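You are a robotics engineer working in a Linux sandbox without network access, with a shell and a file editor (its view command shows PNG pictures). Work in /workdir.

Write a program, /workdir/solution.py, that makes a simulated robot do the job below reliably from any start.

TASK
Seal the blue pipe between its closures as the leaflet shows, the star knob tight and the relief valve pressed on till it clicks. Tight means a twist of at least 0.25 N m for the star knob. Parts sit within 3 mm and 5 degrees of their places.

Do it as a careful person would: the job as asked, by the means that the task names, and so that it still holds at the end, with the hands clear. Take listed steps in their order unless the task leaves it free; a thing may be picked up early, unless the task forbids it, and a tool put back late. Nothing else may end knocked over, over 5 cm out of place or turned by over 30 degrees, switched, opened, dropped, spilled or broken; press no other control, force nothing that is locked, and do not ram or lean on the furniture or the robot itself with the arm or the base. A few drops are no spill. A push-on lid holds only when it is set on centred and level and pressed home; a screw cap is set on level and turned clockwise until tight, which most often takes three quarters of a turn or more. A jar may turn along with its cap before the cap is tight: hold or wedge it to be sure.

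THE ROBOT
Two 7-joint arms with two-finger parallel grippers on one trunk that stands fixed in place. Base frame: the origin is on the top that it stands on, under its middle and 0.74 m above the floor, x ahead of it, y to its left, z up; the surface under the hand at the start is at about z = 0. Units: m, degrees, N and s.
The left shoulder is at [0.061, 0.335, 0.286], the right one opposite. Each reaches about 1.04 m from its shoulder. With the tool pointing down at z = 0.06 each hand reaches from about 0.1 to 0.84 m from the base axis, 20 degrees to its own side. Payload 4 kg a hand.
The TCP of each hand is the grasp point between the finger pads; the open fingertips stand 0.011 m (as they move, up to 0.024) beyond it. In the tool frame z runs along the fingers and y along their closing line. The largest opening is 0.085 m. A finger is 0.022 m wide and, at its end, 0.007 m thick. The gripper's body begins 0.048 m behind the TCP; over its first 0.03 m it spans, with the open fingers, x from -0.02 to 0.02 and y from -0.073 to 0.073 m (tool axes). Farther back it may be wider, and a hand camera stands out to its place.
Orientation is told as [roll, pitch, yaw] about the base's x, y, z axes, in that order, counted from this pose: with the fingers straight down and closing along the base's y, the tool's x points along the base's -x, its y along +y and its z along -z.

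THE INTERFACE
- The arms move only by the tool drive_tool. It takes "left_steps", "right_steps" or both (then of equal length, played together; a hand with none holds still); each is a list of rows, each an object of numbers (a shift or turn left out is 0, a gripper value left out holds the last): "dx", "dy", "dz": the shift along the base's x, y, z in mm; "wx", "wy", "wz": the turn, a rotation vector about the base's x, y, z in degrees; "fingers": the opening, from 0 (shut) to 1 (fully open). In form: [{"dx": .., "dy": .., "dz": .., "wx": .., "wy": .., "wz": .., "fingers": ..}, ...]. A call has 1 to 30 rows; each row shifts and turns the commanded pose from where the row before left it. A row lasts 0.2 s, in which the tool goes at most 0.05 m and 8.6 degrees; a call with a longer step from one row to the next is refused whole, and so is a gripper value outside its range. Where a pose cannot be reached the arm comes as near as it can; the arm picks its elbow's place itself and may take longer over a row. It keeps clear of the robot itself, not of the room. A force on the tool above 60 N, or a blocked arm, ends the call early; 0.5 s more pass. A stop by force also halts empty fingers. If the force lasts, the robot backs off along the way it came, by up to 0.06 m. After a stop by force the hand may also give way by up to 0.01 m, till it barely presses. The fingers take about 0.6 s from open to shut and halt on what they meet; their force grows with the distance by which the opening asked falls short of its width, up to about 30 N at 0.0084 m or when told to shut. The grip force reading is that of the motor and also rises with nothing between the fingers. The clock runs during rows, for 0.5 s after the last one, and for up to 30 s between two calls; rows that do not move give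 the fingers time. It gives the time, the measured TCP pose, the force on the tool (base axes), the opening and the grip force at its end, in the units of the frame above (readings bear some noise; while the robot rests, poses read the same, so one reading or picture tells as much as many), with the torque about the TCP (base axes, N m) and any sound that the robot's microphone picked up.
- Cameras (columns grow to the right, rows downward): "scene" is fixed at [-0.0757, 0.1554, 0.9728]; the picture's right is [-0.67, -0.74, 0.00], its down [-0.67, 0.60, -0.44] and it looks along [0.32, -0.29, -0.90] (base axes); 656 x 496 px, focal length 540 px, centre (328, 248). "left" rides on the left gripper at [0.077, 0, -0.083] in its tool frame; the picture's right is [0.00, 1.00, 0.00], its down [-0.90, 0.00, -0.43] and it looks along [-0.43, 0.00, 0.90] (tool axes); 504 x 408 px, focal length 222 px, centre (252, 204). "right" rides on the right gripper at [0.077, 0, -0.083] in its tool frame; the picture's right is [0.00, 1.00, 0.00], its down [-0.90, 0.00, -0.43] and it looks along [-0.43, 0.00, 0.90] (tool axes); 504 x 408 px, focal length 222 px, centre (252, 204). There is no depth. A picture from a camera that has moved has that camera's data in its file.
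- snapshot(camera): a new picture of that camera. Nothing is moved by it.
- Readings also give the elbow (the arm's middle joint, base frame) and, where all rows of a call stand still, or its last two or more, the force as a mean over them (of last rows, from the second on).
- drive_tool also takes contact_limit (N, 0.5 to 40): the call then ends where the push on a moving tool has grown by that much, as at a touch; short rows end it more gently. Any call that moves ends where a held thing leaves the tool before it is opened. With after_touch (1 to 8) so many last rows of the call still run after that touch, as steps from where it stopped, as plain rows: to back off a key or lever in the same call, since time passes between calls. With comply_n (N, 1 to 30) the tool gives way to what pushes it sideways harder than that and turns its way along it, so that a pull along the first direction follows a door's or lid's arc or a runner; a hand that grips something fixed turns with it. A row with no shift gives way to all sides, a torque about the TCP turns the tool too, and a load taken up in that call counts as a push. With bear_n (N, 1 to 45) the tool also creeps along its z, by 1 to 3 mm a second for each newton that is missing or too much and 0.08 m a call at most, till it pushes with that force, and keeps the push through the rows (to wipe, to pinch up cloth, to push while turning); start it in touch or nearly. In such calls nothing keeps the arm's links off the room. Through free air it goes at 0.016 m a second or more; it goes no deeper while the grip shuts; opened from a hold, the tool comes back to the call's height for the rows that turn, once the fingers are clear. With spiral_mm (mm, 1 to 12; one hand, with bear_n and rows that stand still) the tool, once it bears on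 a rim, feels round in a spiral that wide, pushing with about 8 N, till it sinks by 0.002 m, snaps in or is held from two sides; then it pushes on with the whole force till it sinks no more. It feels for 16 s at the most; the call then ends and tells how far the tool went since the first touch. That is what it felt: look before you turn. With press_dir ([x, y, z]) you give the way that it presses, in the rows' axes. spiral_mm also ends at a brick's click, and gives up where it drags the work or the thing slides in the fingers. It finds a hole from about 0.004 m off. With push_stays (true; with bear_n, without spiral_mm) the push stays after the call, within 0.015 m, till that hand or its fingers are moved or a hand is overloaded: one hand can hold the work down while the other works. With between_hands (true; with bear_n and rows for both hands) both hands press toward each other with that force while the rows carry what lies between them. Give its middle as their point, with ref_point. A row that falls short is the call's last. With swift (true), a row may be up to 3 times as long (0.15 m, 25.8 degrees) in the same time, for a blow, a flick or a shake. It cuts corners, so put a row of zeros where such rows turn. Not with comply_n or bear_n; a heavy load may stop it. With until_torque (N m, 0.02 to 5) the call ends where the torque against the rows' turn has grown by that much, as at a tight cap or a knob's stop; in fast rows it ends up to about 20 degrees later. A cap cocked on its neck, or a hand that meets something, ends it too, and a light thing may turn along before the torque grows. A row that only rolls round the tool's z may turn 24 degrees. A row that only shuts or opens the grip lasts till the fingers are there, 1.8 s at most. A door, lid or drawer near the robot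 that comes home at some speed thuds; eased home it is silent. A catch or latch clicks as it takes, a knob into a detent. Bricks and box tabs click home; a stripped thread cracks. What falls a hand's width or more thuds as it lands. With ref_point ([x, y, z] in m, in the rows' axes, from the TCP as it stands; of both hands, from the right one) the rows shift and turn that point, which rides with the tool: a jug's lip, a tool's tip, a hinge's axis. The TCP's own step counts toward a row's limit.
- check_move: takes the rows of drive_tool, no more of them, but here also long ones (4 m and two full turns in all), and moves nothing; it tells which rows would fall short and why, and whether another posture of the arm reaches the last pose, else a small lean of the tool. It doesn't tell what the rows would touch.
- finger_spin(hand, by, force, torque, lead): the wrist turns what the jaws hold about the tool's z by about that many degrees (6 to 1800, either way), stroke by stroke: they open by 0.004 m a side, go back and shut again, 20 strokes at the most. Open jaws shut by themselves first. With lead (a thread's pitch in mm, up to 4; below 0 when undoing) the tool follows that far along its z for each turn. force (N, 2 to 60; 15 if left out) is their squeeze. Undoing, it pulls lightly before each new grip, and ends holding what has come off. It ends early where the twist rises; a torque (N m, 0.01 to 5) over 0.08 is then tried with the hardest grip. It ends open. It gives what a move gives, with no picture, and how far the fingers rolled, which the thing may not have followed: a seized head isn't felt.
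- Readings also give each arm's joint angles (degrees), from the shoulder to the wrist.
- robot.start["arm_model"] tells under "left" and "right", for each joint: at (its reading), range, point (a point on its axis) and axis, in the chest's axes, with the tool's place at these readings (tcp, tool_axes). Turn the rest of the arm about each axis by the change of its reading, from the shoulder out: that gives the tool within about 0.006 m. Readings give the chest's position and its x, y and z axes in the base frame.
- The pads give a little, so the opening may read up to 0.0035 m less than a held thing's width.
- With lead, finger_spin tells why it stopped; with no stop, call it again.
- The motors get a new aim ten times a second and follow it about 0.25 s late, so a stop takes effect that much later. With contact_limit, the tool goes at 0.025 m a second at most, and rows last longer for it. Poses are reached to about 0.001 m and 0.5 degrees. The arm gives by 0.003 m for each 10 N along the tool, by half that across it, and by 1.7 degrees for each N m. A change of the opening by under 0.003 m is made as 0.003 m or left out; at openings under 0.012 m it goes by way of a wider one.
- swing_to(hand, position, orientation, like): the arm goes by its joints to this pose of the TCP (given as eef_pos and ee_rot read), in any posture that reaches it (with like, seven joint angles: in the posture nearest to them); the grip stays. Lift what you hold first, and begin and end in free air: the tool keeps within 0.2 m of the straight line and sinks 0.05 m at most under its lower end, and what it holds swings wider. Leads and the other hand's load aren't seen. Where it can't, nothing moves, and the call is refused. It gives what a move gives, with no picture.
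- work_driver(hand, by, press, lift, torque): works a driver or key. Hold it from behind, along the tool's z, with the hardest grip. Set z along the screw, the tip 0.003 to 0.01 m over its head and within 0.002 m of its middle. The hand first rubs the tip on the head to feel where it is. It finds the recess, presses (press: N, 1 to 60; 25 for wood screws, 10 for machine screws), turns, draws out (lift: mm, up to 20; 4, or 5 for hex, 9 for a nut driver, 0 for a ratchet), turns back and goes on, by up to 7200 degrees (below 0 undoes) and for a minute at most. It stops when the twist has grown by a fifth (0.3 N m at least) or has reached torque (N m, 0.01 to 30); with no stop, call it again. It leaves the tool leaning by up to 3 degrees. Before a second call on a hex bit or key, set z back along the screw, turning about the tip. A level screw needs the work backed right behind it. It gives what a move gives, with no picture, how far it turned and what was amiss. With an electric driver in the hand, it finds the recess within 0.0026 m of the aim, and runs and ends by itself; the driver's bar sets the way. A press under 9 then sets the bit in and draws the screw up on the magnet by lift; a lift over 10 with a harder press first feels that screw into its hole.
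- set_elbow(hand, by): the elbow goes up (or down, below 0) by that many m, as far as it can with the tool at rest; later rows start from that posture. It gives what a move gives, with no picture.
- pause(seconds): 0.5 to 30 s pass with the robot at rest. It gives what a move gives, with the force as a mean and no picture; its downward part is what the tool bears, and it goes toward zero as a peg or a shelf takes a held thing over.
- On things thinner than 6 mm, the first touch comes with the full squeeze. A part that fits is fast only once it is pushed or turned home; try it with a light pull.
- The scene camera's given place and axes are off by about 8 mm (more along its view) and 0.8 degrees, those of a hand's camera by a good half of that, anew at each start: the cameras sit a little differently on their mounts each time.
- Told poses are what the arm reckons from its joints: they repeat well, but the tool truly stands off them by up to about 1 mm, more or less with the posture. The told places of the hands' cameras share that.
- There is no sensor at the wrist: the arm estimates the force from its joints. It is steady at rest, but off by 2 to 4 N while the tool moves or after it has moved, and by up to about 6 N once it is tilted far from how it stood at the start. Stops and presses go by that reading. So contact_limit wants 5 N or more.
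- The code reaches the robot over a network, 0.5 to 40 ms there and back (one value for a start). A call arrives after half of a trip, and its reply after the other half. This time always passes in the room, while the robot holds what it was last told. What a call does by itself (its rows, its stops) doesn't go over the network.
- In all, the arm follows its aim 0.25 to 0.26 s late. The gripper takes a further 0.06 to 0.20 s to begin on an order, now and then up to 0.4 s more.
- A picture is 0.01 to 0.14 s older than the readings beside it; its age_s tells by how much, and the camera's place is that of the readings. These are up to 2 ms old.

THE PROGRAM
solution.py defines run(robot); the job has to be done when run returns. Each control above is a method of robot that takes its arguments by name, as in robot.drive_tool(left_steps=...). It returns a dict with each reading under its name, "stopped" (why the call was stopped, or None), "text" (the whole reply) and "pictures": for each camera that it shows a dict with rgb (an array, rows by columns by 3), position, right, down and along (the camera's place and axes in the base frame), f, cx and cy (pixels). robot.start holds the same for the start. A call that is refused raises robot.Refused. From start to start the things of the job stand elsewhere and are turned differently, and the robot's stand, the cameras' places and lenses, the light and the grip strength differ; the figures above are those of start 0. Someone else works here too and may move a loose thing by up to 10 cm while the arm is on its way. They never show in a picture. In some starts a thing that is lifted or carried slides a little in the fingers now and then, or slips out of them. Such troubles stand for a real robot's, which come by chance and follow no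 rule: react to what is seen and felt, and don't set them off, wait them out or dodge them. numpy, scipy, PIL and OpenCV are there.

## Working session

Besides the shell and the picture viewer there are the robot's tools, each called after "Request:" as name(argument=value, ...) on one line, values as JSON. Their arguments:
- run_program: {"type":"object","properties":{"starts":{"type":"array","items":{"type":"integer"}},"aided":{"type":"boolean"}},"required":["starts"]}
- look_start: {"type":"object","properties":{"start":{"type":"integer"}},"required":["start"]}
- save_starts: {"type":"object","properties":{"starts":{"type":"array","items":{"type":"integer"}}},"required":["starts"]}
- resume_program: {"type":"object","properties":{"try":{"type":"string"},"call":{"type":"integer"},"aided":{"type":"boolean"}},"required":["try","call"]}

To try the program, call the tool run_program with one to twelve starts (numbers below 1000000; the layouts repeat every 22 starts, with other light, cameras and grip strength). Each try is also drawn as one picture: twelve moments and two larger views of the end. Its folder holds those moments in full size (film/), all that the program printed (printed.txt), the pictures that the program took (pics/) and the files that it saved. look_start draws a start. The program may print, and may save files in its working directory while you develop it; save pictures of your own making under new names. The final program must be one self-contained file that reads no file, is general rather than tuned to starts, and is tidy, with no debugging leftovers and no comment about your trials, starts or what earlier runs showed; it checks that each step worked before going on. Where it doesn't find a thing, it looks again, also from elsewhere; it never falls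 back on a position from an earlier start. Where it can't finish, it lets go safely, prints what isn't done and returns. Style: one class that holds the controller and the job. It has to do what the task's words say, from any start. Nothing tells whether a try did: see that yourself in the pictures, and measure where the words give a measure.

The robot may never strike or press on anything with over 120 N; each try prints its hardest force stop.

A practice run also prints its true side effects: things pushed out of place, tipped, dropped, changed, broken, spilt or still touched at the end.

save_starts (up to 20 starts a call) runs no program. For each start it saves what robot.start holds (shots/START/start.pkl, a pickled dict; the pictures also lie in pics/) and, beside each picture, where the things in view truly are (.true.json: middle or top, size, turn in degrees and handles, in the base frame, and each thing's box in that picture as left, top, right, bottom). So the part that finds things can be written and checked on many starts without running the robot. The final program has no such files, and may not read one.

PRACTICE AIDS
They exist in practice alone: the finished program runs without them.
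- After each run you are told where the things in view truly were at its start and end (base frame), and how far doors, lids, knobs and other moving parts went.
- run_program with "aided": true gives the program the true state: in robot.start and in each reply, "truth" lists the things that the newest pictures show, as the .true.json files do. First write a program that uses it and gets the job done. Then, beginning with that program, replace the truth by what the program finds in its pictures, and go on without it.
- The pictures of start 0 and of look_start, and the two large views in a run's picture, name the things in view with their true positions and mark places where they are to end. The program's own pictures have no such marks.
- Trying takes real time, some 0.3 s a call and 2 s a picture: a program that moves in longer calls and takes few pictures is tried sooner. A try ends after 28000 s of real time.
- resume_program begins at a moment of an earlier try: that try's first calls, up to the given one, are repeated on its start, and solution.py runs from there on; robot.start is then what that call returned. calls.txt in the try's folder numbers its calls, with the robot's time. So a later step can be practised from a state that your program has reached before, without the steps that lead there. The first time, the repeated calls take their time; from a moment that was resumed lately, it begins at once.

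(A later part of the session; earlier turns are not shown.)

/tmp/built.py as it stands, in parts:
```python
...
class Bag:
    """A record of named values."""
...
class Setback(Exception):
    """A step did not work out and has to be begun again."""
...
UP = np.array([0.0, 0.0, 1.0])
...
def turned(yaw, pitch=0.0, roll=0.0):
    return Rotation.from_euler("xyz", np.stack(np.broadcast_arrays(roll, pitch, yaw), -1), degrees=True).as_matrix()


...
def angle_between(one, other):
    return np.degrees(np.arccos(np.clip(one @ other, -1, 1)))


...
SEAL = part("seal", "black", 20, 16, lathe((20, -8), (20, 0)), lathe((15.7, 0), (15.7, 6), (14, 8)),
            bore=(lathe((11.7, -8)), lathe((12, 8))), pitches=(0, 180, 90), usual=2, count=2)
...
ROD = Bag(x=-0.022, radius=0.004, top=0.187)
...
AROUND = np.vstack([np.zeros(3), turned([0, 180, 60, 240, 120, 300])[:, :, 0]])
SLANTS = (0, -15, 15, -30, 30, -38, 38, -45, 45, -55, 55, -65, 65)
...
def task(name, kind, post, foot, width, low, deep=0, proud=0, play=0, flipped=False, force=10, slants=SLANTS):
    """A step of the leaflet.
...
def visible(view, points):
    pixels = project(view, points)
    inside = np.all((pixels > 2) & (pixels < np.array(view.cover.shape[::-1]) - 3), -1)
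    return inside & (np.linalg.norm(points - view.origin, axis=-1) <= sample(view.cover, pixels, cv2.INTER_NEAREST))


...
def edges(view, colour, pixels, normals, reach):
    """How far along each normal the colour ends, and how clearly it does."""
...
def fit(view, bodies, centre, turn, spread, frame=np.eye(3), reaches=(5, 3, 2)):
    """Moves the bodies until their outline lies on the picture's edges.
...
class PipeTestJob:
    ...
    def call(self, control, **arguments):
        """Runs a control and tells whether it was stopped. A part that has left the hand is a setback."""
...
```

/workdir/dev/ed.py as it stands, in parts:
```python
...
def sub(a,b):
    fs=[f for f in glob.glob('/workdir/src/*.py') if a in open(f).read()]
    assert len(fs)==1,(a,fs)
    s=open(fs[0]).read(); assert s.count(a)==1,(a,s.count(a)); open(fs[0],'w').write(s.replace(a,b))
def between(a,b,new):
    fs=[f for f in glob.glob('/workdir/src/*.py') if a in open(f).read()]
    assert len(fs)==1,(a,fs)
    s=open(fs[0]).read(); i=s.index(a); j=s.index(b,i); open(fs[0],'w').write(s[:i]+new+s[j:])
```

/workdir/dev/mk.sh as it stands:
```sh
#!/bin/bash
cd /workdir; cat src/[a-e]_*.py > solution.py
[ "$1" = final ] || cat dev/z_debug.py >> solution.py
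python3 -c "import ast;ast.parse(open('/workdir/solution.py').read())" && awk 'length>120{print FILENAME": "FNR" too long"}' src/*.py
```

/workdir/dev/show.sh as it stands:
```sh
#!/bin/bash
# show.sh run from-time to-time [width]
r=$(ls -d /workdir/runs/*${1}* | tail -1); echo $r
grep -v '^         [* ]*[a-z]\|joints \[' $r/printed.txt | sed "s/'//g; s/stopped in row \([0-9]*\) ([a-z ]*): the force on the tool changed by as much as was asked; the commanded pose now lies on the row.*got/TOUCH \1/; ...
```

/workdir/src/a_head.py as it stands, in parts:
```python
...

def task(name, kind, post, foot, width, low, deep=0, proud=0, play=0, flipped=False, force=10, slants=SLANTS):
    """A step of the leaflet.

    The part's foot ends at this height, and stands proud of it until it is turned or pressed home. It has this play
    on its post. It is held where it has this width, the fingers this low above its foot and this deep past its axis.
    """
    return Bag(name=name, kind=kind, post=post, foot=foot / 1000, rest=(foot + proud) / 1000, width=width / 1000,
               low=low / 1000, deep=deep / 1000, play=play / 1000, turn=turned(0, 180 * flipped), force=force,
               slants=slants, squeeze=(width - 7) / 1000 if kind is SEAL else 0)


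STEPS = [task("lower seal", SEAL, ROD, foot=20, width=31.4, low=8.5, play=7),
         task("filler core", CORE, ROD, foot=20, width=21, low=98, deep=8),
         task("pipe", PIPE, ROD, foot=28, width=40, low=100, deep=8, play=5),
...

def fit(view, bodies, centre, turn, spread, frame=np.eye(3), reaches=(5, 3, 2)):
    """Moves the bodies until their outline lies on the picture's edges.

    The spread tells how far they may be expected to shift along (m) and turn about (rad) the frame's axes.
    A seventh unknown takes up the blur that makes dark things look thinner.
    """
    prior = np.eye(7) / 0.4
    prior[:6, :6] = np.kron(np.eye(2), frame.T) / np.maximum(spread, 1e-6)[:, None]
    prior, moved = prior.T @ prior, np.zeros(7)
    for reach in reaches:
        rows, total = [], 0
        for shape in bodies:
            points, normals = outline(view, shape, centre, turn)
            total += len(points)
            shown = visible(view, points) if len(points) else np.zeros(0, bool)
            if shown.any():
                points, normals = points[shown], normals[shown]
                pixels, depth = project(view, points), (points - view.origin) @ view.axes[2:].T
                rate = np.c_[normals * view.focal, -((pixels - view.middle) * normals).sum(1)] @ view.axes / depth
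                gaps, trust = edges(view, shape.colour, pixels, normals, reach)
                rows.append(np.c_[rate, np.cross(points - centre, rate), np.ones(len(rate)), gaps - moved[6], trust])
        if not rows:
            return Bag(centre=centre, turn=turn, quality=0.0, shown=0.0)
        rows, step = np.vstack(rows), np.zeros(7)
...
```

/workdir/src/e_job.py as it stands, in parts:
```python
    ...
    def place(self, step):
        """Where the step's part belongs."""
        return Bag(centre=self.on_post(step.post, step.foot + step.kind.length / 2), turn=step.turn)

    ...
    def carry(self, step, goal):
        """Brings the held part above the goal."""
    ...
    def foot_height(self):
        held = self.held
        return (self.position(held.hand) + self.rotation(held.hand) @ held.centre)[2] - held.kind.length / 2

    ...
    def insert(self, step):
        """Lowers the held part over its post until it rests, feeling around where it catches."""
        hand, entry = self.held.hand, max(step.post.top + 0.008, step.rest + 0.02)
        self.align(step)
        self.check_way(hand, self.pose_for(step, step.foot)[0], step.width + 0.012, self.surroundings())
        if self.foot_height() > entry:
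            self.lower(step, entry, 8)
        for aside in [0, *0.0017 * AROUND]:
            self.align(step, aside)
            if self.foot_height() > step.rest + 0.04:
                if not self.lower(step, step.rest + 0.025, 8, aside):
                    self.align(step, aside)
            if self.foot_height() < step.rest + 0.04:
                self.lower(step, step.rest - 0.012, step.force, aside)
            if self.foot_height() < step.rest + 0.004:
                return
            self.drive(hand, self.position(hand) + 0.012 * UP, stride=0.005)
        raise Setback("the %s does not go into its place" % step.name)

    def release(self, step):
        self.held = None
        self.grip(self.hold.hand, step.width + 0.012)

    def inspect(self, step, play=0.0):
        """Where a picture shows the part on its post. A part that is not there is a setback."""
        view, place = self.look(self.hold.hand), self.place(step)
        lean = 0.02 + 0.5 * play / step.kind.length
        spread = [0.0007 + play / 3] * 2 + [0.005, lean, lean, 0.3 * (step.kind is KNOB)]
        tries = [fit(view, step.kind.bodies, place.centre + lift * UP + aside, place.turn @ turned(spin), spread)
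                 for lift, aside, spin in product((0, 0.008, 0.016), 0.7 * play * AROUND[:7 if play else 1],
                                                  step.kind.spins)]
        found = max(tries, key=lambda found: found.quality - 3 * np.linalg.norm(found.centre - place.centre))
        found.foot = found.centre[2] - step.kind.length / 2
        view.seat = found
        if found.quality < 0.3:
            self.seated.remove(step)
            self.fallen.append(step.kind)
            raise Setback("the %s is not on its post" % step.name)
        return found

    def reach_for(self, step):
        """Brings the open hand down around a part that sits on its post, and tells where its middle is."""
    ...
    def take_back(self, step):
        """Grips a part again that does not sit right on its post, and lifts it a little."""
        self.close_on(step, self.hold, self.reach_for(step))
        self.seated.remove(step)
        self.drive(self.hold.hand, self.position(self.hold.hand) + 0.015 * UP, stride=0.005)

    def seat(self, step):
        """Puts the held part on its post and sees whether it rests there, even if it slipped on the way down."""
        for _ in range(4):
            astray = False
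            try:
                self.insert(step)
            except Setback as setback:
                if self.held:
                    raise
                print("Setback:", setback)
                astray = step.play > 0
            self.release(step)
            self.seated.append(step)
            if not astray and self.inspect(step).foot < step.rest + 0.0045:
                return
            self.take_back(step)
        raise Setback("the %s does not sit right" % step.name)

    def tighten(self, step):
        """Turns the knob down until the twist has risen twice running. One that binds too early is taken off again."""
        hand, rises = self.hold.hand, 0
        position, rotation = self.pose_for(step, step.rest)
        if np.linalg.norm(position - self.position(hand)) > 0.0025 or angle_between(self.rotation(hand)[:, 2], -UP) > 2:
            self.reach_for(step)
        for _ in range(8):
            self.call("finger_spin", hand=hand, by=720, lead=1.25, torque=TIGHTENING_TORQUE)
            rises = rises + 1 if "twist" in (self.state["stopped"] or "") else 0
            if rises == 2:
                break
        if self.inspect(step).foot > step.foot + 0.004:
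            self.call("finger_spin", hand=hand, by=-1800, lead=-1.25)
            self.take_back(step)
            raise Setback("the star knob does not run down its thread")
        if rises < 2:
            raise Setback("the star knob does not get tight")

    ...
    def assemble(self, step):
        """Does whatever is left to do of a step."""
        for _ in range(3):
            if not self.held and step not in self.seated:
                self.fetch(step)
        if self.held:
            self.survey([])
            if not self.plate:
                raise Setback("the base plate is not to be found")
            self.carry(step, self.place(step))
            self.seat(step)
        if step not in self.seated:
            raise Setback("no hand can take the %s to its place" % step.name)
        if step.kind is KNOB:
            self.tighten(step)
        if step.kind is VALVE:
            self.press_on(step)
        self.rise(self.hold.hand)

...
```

View /tmp/a.png

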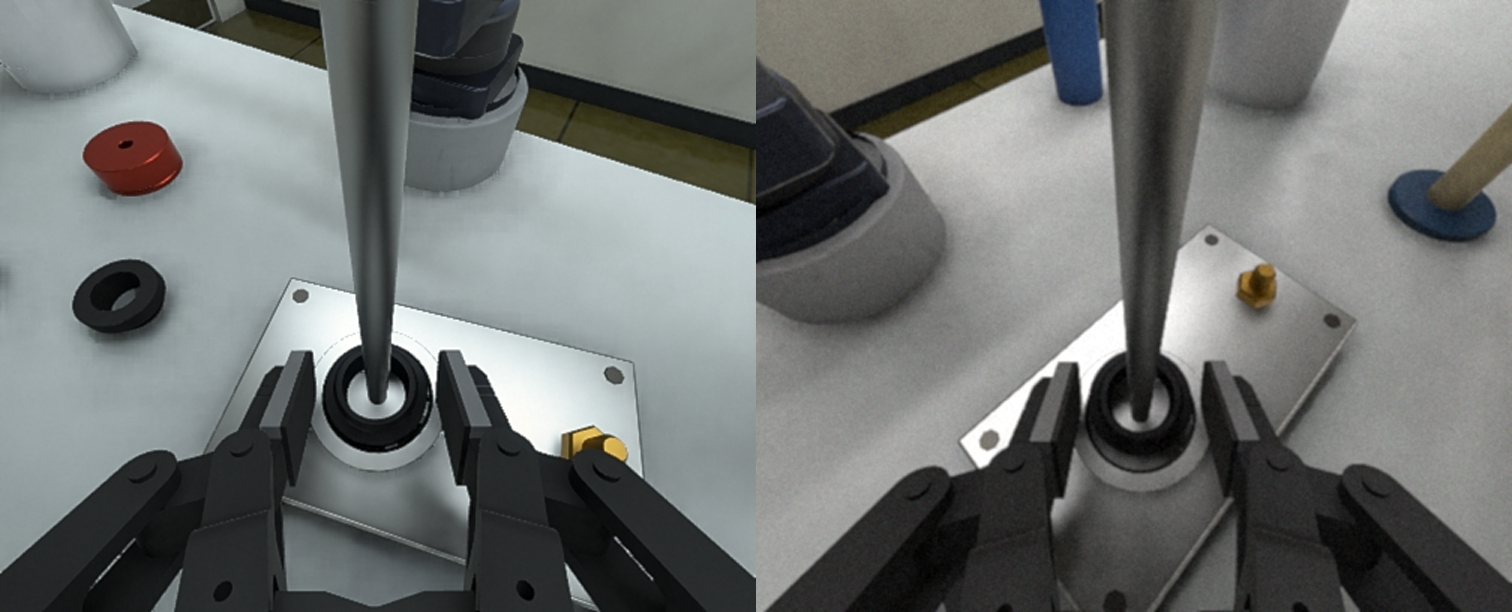

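```bash
cd /workdir; tail -c 1500 runs/027_start1/printed.txt; dev/show.sh 027_start1 55 112 220 | grep -v "^ *\*\|joints" | cut -c1-230 | head -70
```

```text
-124.1  191.9   -0. ] | seal[184.  78.] p180 q0.64 l0.08 u33.9
  PLAN lower seal [309.7 123.5   8. ] none None
  PLAN lower seal [184.9 314.9   8. ] none None
  PLAN lower seal [184.9 314.9   8. ] none None
Setback: no hand can take the lower seal
   1055.4 l drive 1x{'fingers': 0.68}  -> [376.7 195.  293.3] [0.0, 0.0, -133.3] F [1.1, -0.3, 0.2] w 58.4 0.1 
   LOOK 212 scene 1.2s plate q0.56 s0.97 u29.0 [184.7 103.2] yaw102.4 e[ 5.7 23.2 -0.5]
         seal[310. 124.] p0 q0.92 l0.15 u1.9 | knob[332. -86.] p0 q0.90 l0.15 u2.2 | *closure[ 125. -164.] p0 q0.88 l0.15 u1.8 e[-0.7 -0.1 -0. ] | *core[266. 328.] p0 q0.84 l0.15 u1.8 e[-0.5  0.3 -0. ] | valve[ 245. -163.] p90 q0.83 l0.15 u1.5 | *peg[267. 328.] p0 q0.77 l0.15 u2.0 | *pipe[189. 314.] p0 q0.58 l0.15 u2.2 e[ 3.8 -0.3 -0. ] | seal[185. 315.] p0 q0.40 l0.12 u2.3 | *seal[184.  78.] p180 q0.65 l0.08 u33.9 e[ 0.4 20.1 -0. ]
   LOOK 213 scene 1.3s plate q0.56 s0.97 u29.1 [184.7 103.3] yaw102.3 e[ 5.7 23.3 -0.5]
         seal[310. 124.] p0 q0.92 l0.15 u1.9 | knob[332. -86.] p0 q0.90 l0.15 u2.2 | *closure[ 125. -164.] p0 q0.88 l0.15 u1.8 e[-0.7 -0.1 -0. ] | *core[266. 328.] p0 q0.84 l0.15 u1.8 e[-0.5  0.3 -0. ] | valve[ 245. -163.] p90 q0.83 l0.15 u1.5 | *peg[267. 328.] p0 q0.77 l0.15 u2.0 | *pipe[189. 314.] p0 q0.58 l0.15 u2.2 e[ 3.8 -0.3 -0. ] | seal[185. 315.] p0 q0.40 l0.12 u2.3 | *seal[184.  78.] p180 q0.64 l0.08 u33.9 e[ 0.4 20.1 -0. ]
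Not done: lower seal, filler core, pipe, upper seal, top closure, star knob, relief valve
/workdir/runs/027_start1
 58.9 l drive 30x{dy: 0.01, dz: -4.98} {contact_limit: 8} -> [196.5 64.9 76.1] [0.2, 55.1, 30.4] F [-0.7, -0.8, -3.4] w 30.4 19.9 
 foot 44.2 (rest 20.0)
 LOOK 11 left 0.4s plate q0.79 s0.36 u2.5 [179.5 79.8] yaw104.0 e[ 0.5 -0.2 -0.5] | HELD q[0.73, 0.77, 0.76, 0.73, 0.77, 0.77, 0.68] s0.76 d[ 0.6 -0.3 0.5] r[0.1 0.3 0.1] e[-0.2 0.2 -0.6] T1 now e[ 0.3 0.8 -0.8] T1
 61.5 l drive 8x{dx: 0.06, dy: 0.08, dz: -4.52, wx: -0.01, wy: -0.02} {contact_limit: 10} -> [197.8 66.1 52.4] [-0.5, 54.8, 29.8] F [-0.3, 0.7, -3.4] w 30.4 20.0 ["TOUCH 8"]
 foot 20.4 (rest 20.0)
 62.6 l drive 1x{fingers: 0.51} -> [197. 65.3 52.3] [-0.5, 54.9, 29.8] F [-0.2, 0.4, -3.4] w 43.7 0.0 
 LOOK 12 left 0.4s plate q0.72 s0.55 u1.5 [179.5 79.8] yaw104.0 e[ 0.5 -0.2 -0.5]
 SEAT lower seal foot 25.1 (rest 20.0, home 20.0) q0.67 s1.00 [1.2 0.7] tilt 2 e[1. 1.2 5.1]
 64.0 l drive 1x{fingers: 0.58} -> [197. 65.3 52.3] [-0.5, 54.9, 29.8] F [0.0, 0.3, -3.4] w 49.6 0.0 
 LOOK 13 left 0.4s plate q0.73 s0.55 u1.5 [179.4 79.8] yaw104.0 e[ 0.4 -0.2 -0.5]
 SEAT lower seal foot 25.7 (rest 20.0, home 20.0) q0.69 s1.00 [1.4 0.7] tilt 3 e[1.1 1.2 5.7]
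 66.4 l drive 7x{dx: 0.22, dy: 0.16, dz: 4.89, wx: 0.03, wy: 0.03} {contact_limit: 8} -> [198.8 66.3 86.9] [0.1, 55.0, 30.3] F [-0.1, 1.3, -4.7] w 49.6 0.0 
 LOOK 14 left 0.4s plate q0.83 s0.52 u1.8 [179.6 79.9] yaw104.1 e[ 0.6 -0.1 -0.5]
 SEAT lower seal foot 27.3 (rest 20.0, home 20.0) q0.74 s1.00 [1.5 0.7] tilt 2 e[1.4 1.3 7.3]
 68.6 l drive 6x{dx: 0.01, dy: 0.04, dz: -4.8, wx: -0.01} {contact_limit: 8} -> [198.9 66.7 57.4] [0.2, 55.1, 30.3] F [-0.6, 1.5, -3.6] w 49.6 0.1 
 69.7 l drive 1x{fingers: 0.29} -> [199.5 67.1 58.4] [0.2, 55.1, 30.3] F [0.4, 1.7, -0.6] w 22.5 0.0 
 71.3 l drive 3x{dz: 5.0} -> [198.9 67. 72.8] [0.2, 55.1, 30.3] F [-0.6, 1.4, -3.2] w 25.2 0.1 
 LOOK 15 left 0.4s plate q0.76 s0.40 u2.2 [179.6 80. ] yaw104.1 e[ 0.6 -0. -0.5] | HELD q[0.16, 0.41, 0.38, 0.34, 0.48, 0.47, 0.4] s0.75 d[-5.2 -0.1 1.1] r[ 0.1 -2.6 0.1] e[ 3.5 2.4 16.8] now e[ 1.7 1.4 21.7]
 72.5 l drive 1x{dx: -0.8, dy: -0.72, dz: 0.03, wx: -0.05, wy: -0.14} -> [197.4 66.5 72.8] [0.2, 55.2, 30.3] F [-0.2, 2.2, -4.7] w 25.2 0.0 
 LOOK 16 left 0.5s plate q0.76 s0.38 u2.3 [179.7 79.9] yaw104.1 e[ 0.7 -0.1 -0.5] | HELD q[0.13, 0.38, 0.36, 0.29, 0.48, 0.49, 0.08] s0.74 d[-3.5 -0.3 -2.9] r[ 0.1 -6.7 0.1] e[ 4.1 2.8 20.5] now e[ 0.1 0.9 21.7]
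 73.7 l drive 1x{dx: 0.78, dy: -0.34, dz: 0.05, wy: -0.23} -> [198.2 65.7 73.2] [-0.1, 54.5, 30.0] F [-1.5, 1.8, -4.0] w 25.2 0.1 
 74.5 l drive 1x{dx: -0.02, dy: 0.46, dz: -0.35, wx: -0.2, wy: 0.46, wz: 0.05} -> [198.3 65.6 73.2] [-0.6, 54.9, 29.7] F [-0.7, 0.6, -3.2] w 25.2 0.0 
 76.1 l drive 7x{dx: -0.02, dy: 0.08, dz: -4.87, wx: 0.04, wy: 0.04} {contact_limit: 10} -> [198.9 66.3 58.3] [0.2, 55.6, 30.3] F [0.7, 1.4, -2.4] w 23.9 0.1 ["TOUCH 5"]
 foot 27.3 (rest 20.0)
 77.2 l drive 3x{dz: 4.0} -> [198. 66.4 70. ] [0.2, 55.5, 30.3] F [-1.0, 0.8, -5.0] w 23.9 0.0 
 LOOK 17 left 0.7s plate q0.73 s0.39 u2.2 [179.4 79.6] yaw104.1 e[ 0.4 -0.4 -0.5] | HELD q[0.1, 0.3, 0.28, 0.27, 0.37, 0.37, 0.11] s0.74 d[-4.2 -0.2 -0.5] r[ 0. -2.3 0. ] e[ 3.2 1.9 15.8] now e[ 0.6 0.7 19. ]
 79.3 l drive 7x{dx: -0.01, dy: -0.07, dz: -4.41, wx: 0.02, wy: -0.07} {contact_limit: 10} -> [198.5 66.6 58.4] [-0.1, 55.0, 30.1] F [0.2, 1.9, -0.7] w 23.9 0.0 ["TOUCH 5"]
 foot 27.3 (rest 20.0)
 80.5 l drive 3x{dz: 4.0} -> [198. 66.7 70.8] [-0.1, 54.9, 30.1] F [-1.1, 1.1, -3.2] w 23.9 0.1 
 LOOK 18 left 0.7s plate q0.73 s0.39 u2.2 [179.6 79.8] yaw104.2 e[ 0.6 -0.2 -0.5] | HELD q[0.12, 0.31, 0.28, 0.25, 0.36, 0.36, 0.24] s0.74 d[-4.2 -0.3 -0.4] r[ 0.1 -2.3 0.1] e[ 3.4 2.1 16.5] now e[ 0.9 1.1 19.7]
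 81.8 l drive 1x{dx: 1.82, dy: -0.57, dz: -0.03, wy: 0.12} -> [200.6 65. 70.7] [-0.1, 54.9, 30.0] F [-0.6, 0.7, -3.1] w 23.9 0.0 
 82.5 l drive 1x{dx: -0.78, dy: 1.13, dz: 0.07, wy: 0.12, wz: 0.1} -> [198.9 66.5 70.4] [-0.1, 55.0, 30.0] F [-1.1, 0.9, -1.8] w 23.9 0.1 
 83.3 l drive 1x{dx: 0.92, dy: -0.37, dz: 0.37, wx: 0.05, wy: 0.03, wz: 0.1} -> [201.1 66.4 70.5] [0.6, 55.1, 30.6] F [-1.2, 0.4, -2.7] w 23.9 0.0 
 84.8 l drive 7x{dx: -0.18, dy: -0.04, dz: -4.48, wx: -0.04, wy: -0.04} {contact_limit: 10} -> [200.1 66.3 58.3] [-0.1, 55.0, 30.1] F [0.5, 1.5, -0.4] w 23.9 0.1 ["TOUCH 5"]
 foot 27.2 (rest 20.0)
 85.9 l drive 3x{dz: 4.0} -> [199.9 66.6 70. ] [-0.1, 54.9, 30.0] F [-1.8, 1.5, -3.3] w 23.9 0.0 
 LOOK 19 left 0.4s plate q0.75 s0.41 u2.2 [179.5 79.9] yaw104.1 e[ 0.5 -0.1 -0.5] | HELD q[0.24, 0.36, 0.33, 0.3, 0.36, 0.36, 0.36] s0.74 d[-3.1 0.3 0.7] r[ 0.1 -1.8 0.1] e[ 3.7 1.8 15.9] now e[ 2.8 1. 18.9]
 87.1 l drive 1x{dx: -3.62, dy: -0.41, dz: -0.03, wy: 0.12} -> [196.1 65.7 69.6] [-0.1, 55.0, 30.0] F [-1.1, 0.9, -4.6] w 23.9 0.0 
 88.6 l drive 7x{dx: 0.03, dy: 0.07, dz: -4.36, wx: 0.01} {contact_limit: 10} -> [197.1 66.8 58.5] [-0.2, 55.0, 30.0] F [0.4, 0.7, -1.2] w 23.9 0.1 ["TOUCH 5"]
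 foot 27.4 (rest 20.0)
 89.7 l drive 3x{dz: 4.0} -> [196.1 65.9 70.6] [-0.2, 54.9, 30.0] F [-0.7, 0.8, -4.1] w 23.9 0.0 
 LOOK 20 left 0.7s plate q0.72 s0.37 u2.4 [179.5 79.7] yaw104.1 e[ 0.5 -0.3 -0.5] | HELD q[0.04, 0.27, 0.25, 0.18, 0.34, 0.33, 0.1] s0.75 d[-5.7 -0.5 -0.9] r[ 0.1 -2.6 0.1] e[ 2.7 1.9 15.3] now e[-1. 0.2 19.5]
 91.2 l drive 1x{dx: 2.77, dy: 1.57, dz: -0.03, wx: 0.05, wy: 0.14} -> [198.9 67.9 70.5] [0.6, 55.2, 30.7] F [-1.3, -0.2, -3.5] w 23.9 0.0 
 92.7 l drive 7x{dx: -0.01, dy: -0.06, dz: -4.48, wx: -0.03, wy: -0.05} {contact_limit: 10} -> [199.8 67.7 58.2] [-0.2, 55.0, 30.0] F [-0.6, 0.7, -2.6] w 23.9 0.0 ["TOUCH 5"]
 foot 27.1 (rest 20.0)
 93.8 l drive 3x{dz: 4.0} -> [199.5 67.7 70.7] [-0.2, 55.0, 30.0] F [-0.8, 0.9, -4.1] w 23.9 0.1 
 LOOK 21 left 0.5s plate q0.72 s0.41 u2.2 [179.6 79.7] yaw104.1 e[ 0.6 -0.3 -0.5] | HELD q[0.22, 0.33, 0.31, 0.31, 0.35, 0.37, 0.34] s0.74 d[-2.8 -0.4 0.3] r[ 0.1 -1.8 0.1] e[ 3.8 2.4 17.1] now e[ 2.4 2. 19.6]
 95.1 l drive 1x{dx: -2.23, dy: -3.16, wx: 0.1, wy: 0.06} -> [196.5 64.7 70.1] [-0.1, 55.0, 30.0] F [-0.3, 1.4, -4.2] w 23.9 0.1 
 95.8 l drive 1x{dx: 0.77, dy: -0.16, dz: 0.6, wx: 0.05, wy: 0.03, wz: 0.08} -> [197.6 64.3 71. ] [-0.1, 55.0, 30.0] F [-0.7, 0.7, -3.6] w 23.9 0.2 
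 97.3 l drive 7x{dx: -0.05, dy: 0.03, dz: -4.56, wx: 0.01} {contact_limit: 10} -> [198.1 64.1 58.4] [0.2, 55.1, 30.3] F [-0.3, 0.5, -2.1] w 23.9 0.0 ["TOUCH 5"]
 foot 27.3 (rest 20.0)
 98.5 l drive 3x{dz: 4.0} -> [197.5 64.2 70.3] [0.1, 55.1, 30.2] F [-0.9, 1.1, -4.5] w 23.9 0.1 
 LOOK 22 left 0.6s plate q0.70 s0.38 u2.3 [179.5 79.8] yaw104.1 e[ 0.5 -0.2 -0.5] | HELD q[0.07, 0.39, 0.4, 0.37, 0.36, 0.37, 0.07] s0.76 d[-9. 0.1 2.5] r[ 0. -2. 0.] e[ 2.9 0.2 10.4] now e[ 0.3 -1.4 19.2]
 99.8 l drive 1x{dx: -0.3, dy: 3.33, dz: 0.03, wy: -0.12} -> [197.2 67.2 69.9] [0.1, 55.1, 30.2] F [-1.0, 0.5, -4.1] w 23.9 0.0 
 101.3 l drive 7x{dy: 0.05, dz: -4.4, wy: -0.02} {contact_limit: 10} -> [198.1 67.2 58.5] [0.0, 55.1, 30.2] F [1.4, 0.5, -2.3] w 23.9 0.3 ["TOUCH 5"]
 foot 27.4 (rest 20.0)
 102.4 l drive 3x{dz: 4.0} -> [197.4 67.6 70.6] [0.1, 55.1, 30.2] F [-0.9, 1.0, -3.8] w 23.9 0.1 
 LOOK 23 left 0.6s plate q0.73 s0.38 u2.3 [179.8 79.9] yaw104.0 e[ 0.8 -0.1 -0.5] | HELD q[0.14, 0.3, 0.3, 0.25, 0.36, 0.37, 0.34] s0.75 d[-5.8 -0.8 0.8] r[ 0.1 -1.7 0.1] e[ 2.9 2.6 14.3] now e[ 0.2 2. 19.5]
 103.7 l drive 1x{dx: 1.74, dy: -2.85, dz: 0.03, wy: -0.12} -> [199.1 64.7 70.2] [0.1, 55.1, 30.2] F [-1.3, 1.4, -3.6] w 23.9 0.0 
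 105.3 l drive 7x{dx: 0.01, dy: 0.01, dz: -4.44, wy: -0.02} {contact_limit: 10} -> [199.5 64.7 58.4] [0.3, 55.4, 30.3] F [-1.5, 1.4, -1.7] w 23.9 0.3 ["TOUCH 5"]
 foot 27.4 (rest 20.0)
 106.4 l drive 3x{dz: 4.0} -> [198.9 65. 70.2] [-0.1, 54.6, 30.5] F [-1.3, 1.1, -4.3] w 23.9 0.1 
Setback: the lower seal does not go into its place
 109.1 l drive 11x{dz: 18.91} -> [198.7 65.1 278.4] [-0.1, 54.6, 30.5] F [0.4, 0.5, -4.1] w 23.9 0.0 
 LOOK 24 scene 1.6s plate q0.56 s0.97 u29.0 [184.6 103.4] yaw102.4 e[ 5.6 23.4 -0.5]
STEP lower seal 109.1
```

```bash
cd /workdir/dev; cat ed.py; python3 - <<'E'
from ed import *
sub('''def fit(view, bodies, centre, turn, spread, frame=np.eye(3), reaches=(5, 3, 2)):
    """Moves the bodies until their outline lies on the picture's edges.
''','''def fit(view, bodies, centre, turn, spread, frame=np.eye(3), reaches=(5, 3, 2), floor=-np.inf):
    """Moves the bodies until their outline, as far as it is above the floor, lies on the picture's edges.
''')
sub('''            shown = visible(view, points) if len(points) else np.zeros(0, bool)
''','''            shown = visible(view, points) & (points[:, 2] > floor) if len(points) else np.zeros(0, bool)
''')
sub('''def task(name, kind, post, foot, width, low, deep=0, proud=0, play=0, flipped=False, force=10, slants=SLANTS):
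    """A step of the leaflet.

    The part's foot ends at this height, and stands proud of it until it is turned or pressed home. It has this play
    on its post. It is held where it has this width, the fingers this low above its foot and this deep past its axis.
    """
    return Bag(name=name, kind=kind, post=post, foot=foot / 1000, rest=(foot + proud) / 1000, width=width / 1000,
               low=low / 1000, deep=deep / 1000, play=play / 1000, turn=turned(0, 180 * flipped), force=force,
               slants=slants, squeeze=(width - 7) / 1000 if kind is SEAL else 0)


STEPS = [task("lower seal", SEAL, ROD, foot=20, width=31.4, low=8.5, play=7),
''','''def task(name, kind, post, foot, width, low, deep=0, proud=0, play=0, rim=0, flipped=False, force=10, slants=SLANTS):
    """A step of the leaflet.

    The part's foot ends at this height, and stands proud of it until it is turned or pressed home. It has this play
    on its post, and may have to go into a socket whose rim is at this height.
    It is held where it has this width, the fingers this low above its foot and this deep past its axis.
    """
    return Bag(name=name, kind=kind, post=post, foot=foot / 1000, rest=(foot + proud) / 1000, width=width / 1000,
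               low=low / 1000, deep=deep / 1000, play=play / 1000, rim=rim / 1000, turn=turned(0, 180 * flipped),
               force=force, slants=slants, squeeze=(width - 7) / 1000 if kind is SEAL else 0)


STEPS = [task("lower seal", SEAL, ROD, foot=20, width=31.4, low=8.5, play=7, rim=24.5, slants=(-38, -45, -55, -65)),
''')
sub('''            if self.foot_height() < step.rest + 0.004:
                return
''','''            if self.foot_height() < step.rim + 0.002:
                self.call("drive_tool", **{hand + "_steps": [{}] * 2}, bear_n=10, spiral_mm=3, press_dir=[0, 0, -1])
            if self.foot_height() < step.rest + 0.004:
                return
''')
sub('''        tries = [fit(view, step.kind.bodies, place.centre + lift * UP + aside, place.turn @ turned(spin), spread)
                 for lift, aside, spin in product((0, 0.008, 0.016), 0.7 * play * AROUND[:7 if play else 1],
                                                  step.kind.spins)]
''','''        starts = product((0, 0.008, 0.016), 0.7 * play * AROUND[:7 if play else 1], step.kind.spins)
        tries = [fit(view, step.kind.bodies, place.centre + lift * UP + aside, place.turn @ turned(spin), spread,
                     floor=step.rim) for lift, aside, spin in starts]
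''')
between('''    def seat(self, step):''','''    def tighten(self, step):''','''    def sits(self, step, exactly):
        """Whether the part is seen down on its seat and, if that has to be exact, not tilted by its socket's rim."""
        found = self.inspect(step, step.play if step.rim else 0)
        tilted = step.rim and exactly and angle_between(found.turn[:, 2], step.turn[:, 2]) > 3
        return found.foot < step.rest + 0.0045 and not tilted

    def seat(self, step):
        """Puts the part on its post and sees whether it rests there, even if it slipped on the way down."""
        for attempt in range(4):
            astray = False
            if self.held:
                try:
                    self.insert(step)
                except Setback as setback:
                    if self.held:
                        raise
                    print("Setback:", setback)
                    astray = step.play > 0
                self.release(step)
                self.seated.append(step)
            else:
                self.reach_for(step)
            if not astray and self.sits(step, exactly=attempt < 2):
                return
            self.take_back(step)
        raise Setback("the %s does not sit right" % step.name)

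''')
sub('''            self.carry(step, self.place(step))
            self.seat(step)
        if step not in self.seated:
            raise Setback("no hand can take the %s to its place" % step.name)
''','''            self.carry(step, self.place(step))
        elif step not in self.seated:
            raise Setback("no hand can take the %s to its place" % step.name)
        self.seat(step)
''')
E
cd ..; dev/mk.sh; grep -n "def seat" -A3 src/e_job.py; grep -n "def tighten" -B3 -A12 src/e_job.py
```

```text
import glob
def sub(a,b):
    fs=[f for f in glob.glob('/workdir/src/*.py') if a in open(f).read()]
    assert len(fs)==1,(a,fs)
    s=open(fs[0]).read(); assert s.count(a)==1,(a,s.count(a)); open(fs[0],'w').write(s.replace(a,b))
def between(a,b,new):
    fs=[f for f in glob.glob('/workdir/src/*.py') if a in open(f).read()]
    assert len(fs)==1,(a,fs)
    s=open(fs[0]).read(); i=s.index(a); j=s.index(b,i); open(fs[0],'w').write(s[:i]+new+s[j:])
252:    def seat(self, step):
253-        """Puts the part on its post and sees whether it rests there, even if it slipped on the way down."""
254-        for attempt in range(4):
255-            astray = False
270-            self.take_back(step)
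271-        raise Setback("the %s does not sit right" % step.name)
272-
273:    def tighten(self, step):
274-        """Turns the knob down until the twist has risen twice running. One that binds too early is taken off again."""
275-        hand, rises = self.hold.hand, 0
276-        position, rotation = self.pose_for(step, step.rest)
277-        if np.linalg.norm(position - self.position(hand)) > 0.0025 or angle_between(self.rotation(hand)[:, 2], -UP) > 2:
278-            self.reach_for(step)
279-        for _ in range(8):
280-            self.call("finger_spin", hand=hand, by=720, lead=1.25, torque=TIGHTENING_TORQUE)
281-            rises = rises + 1 if "twist" in (self.state["stopped"] or "") else 0
282-            if rises == 2:
283-                break
284-        if self.inspect(step).foot > step.foot + 0.004:
285-            self.call("finger_spin", hand=hand, by=-1800, lead=-1.25)
```

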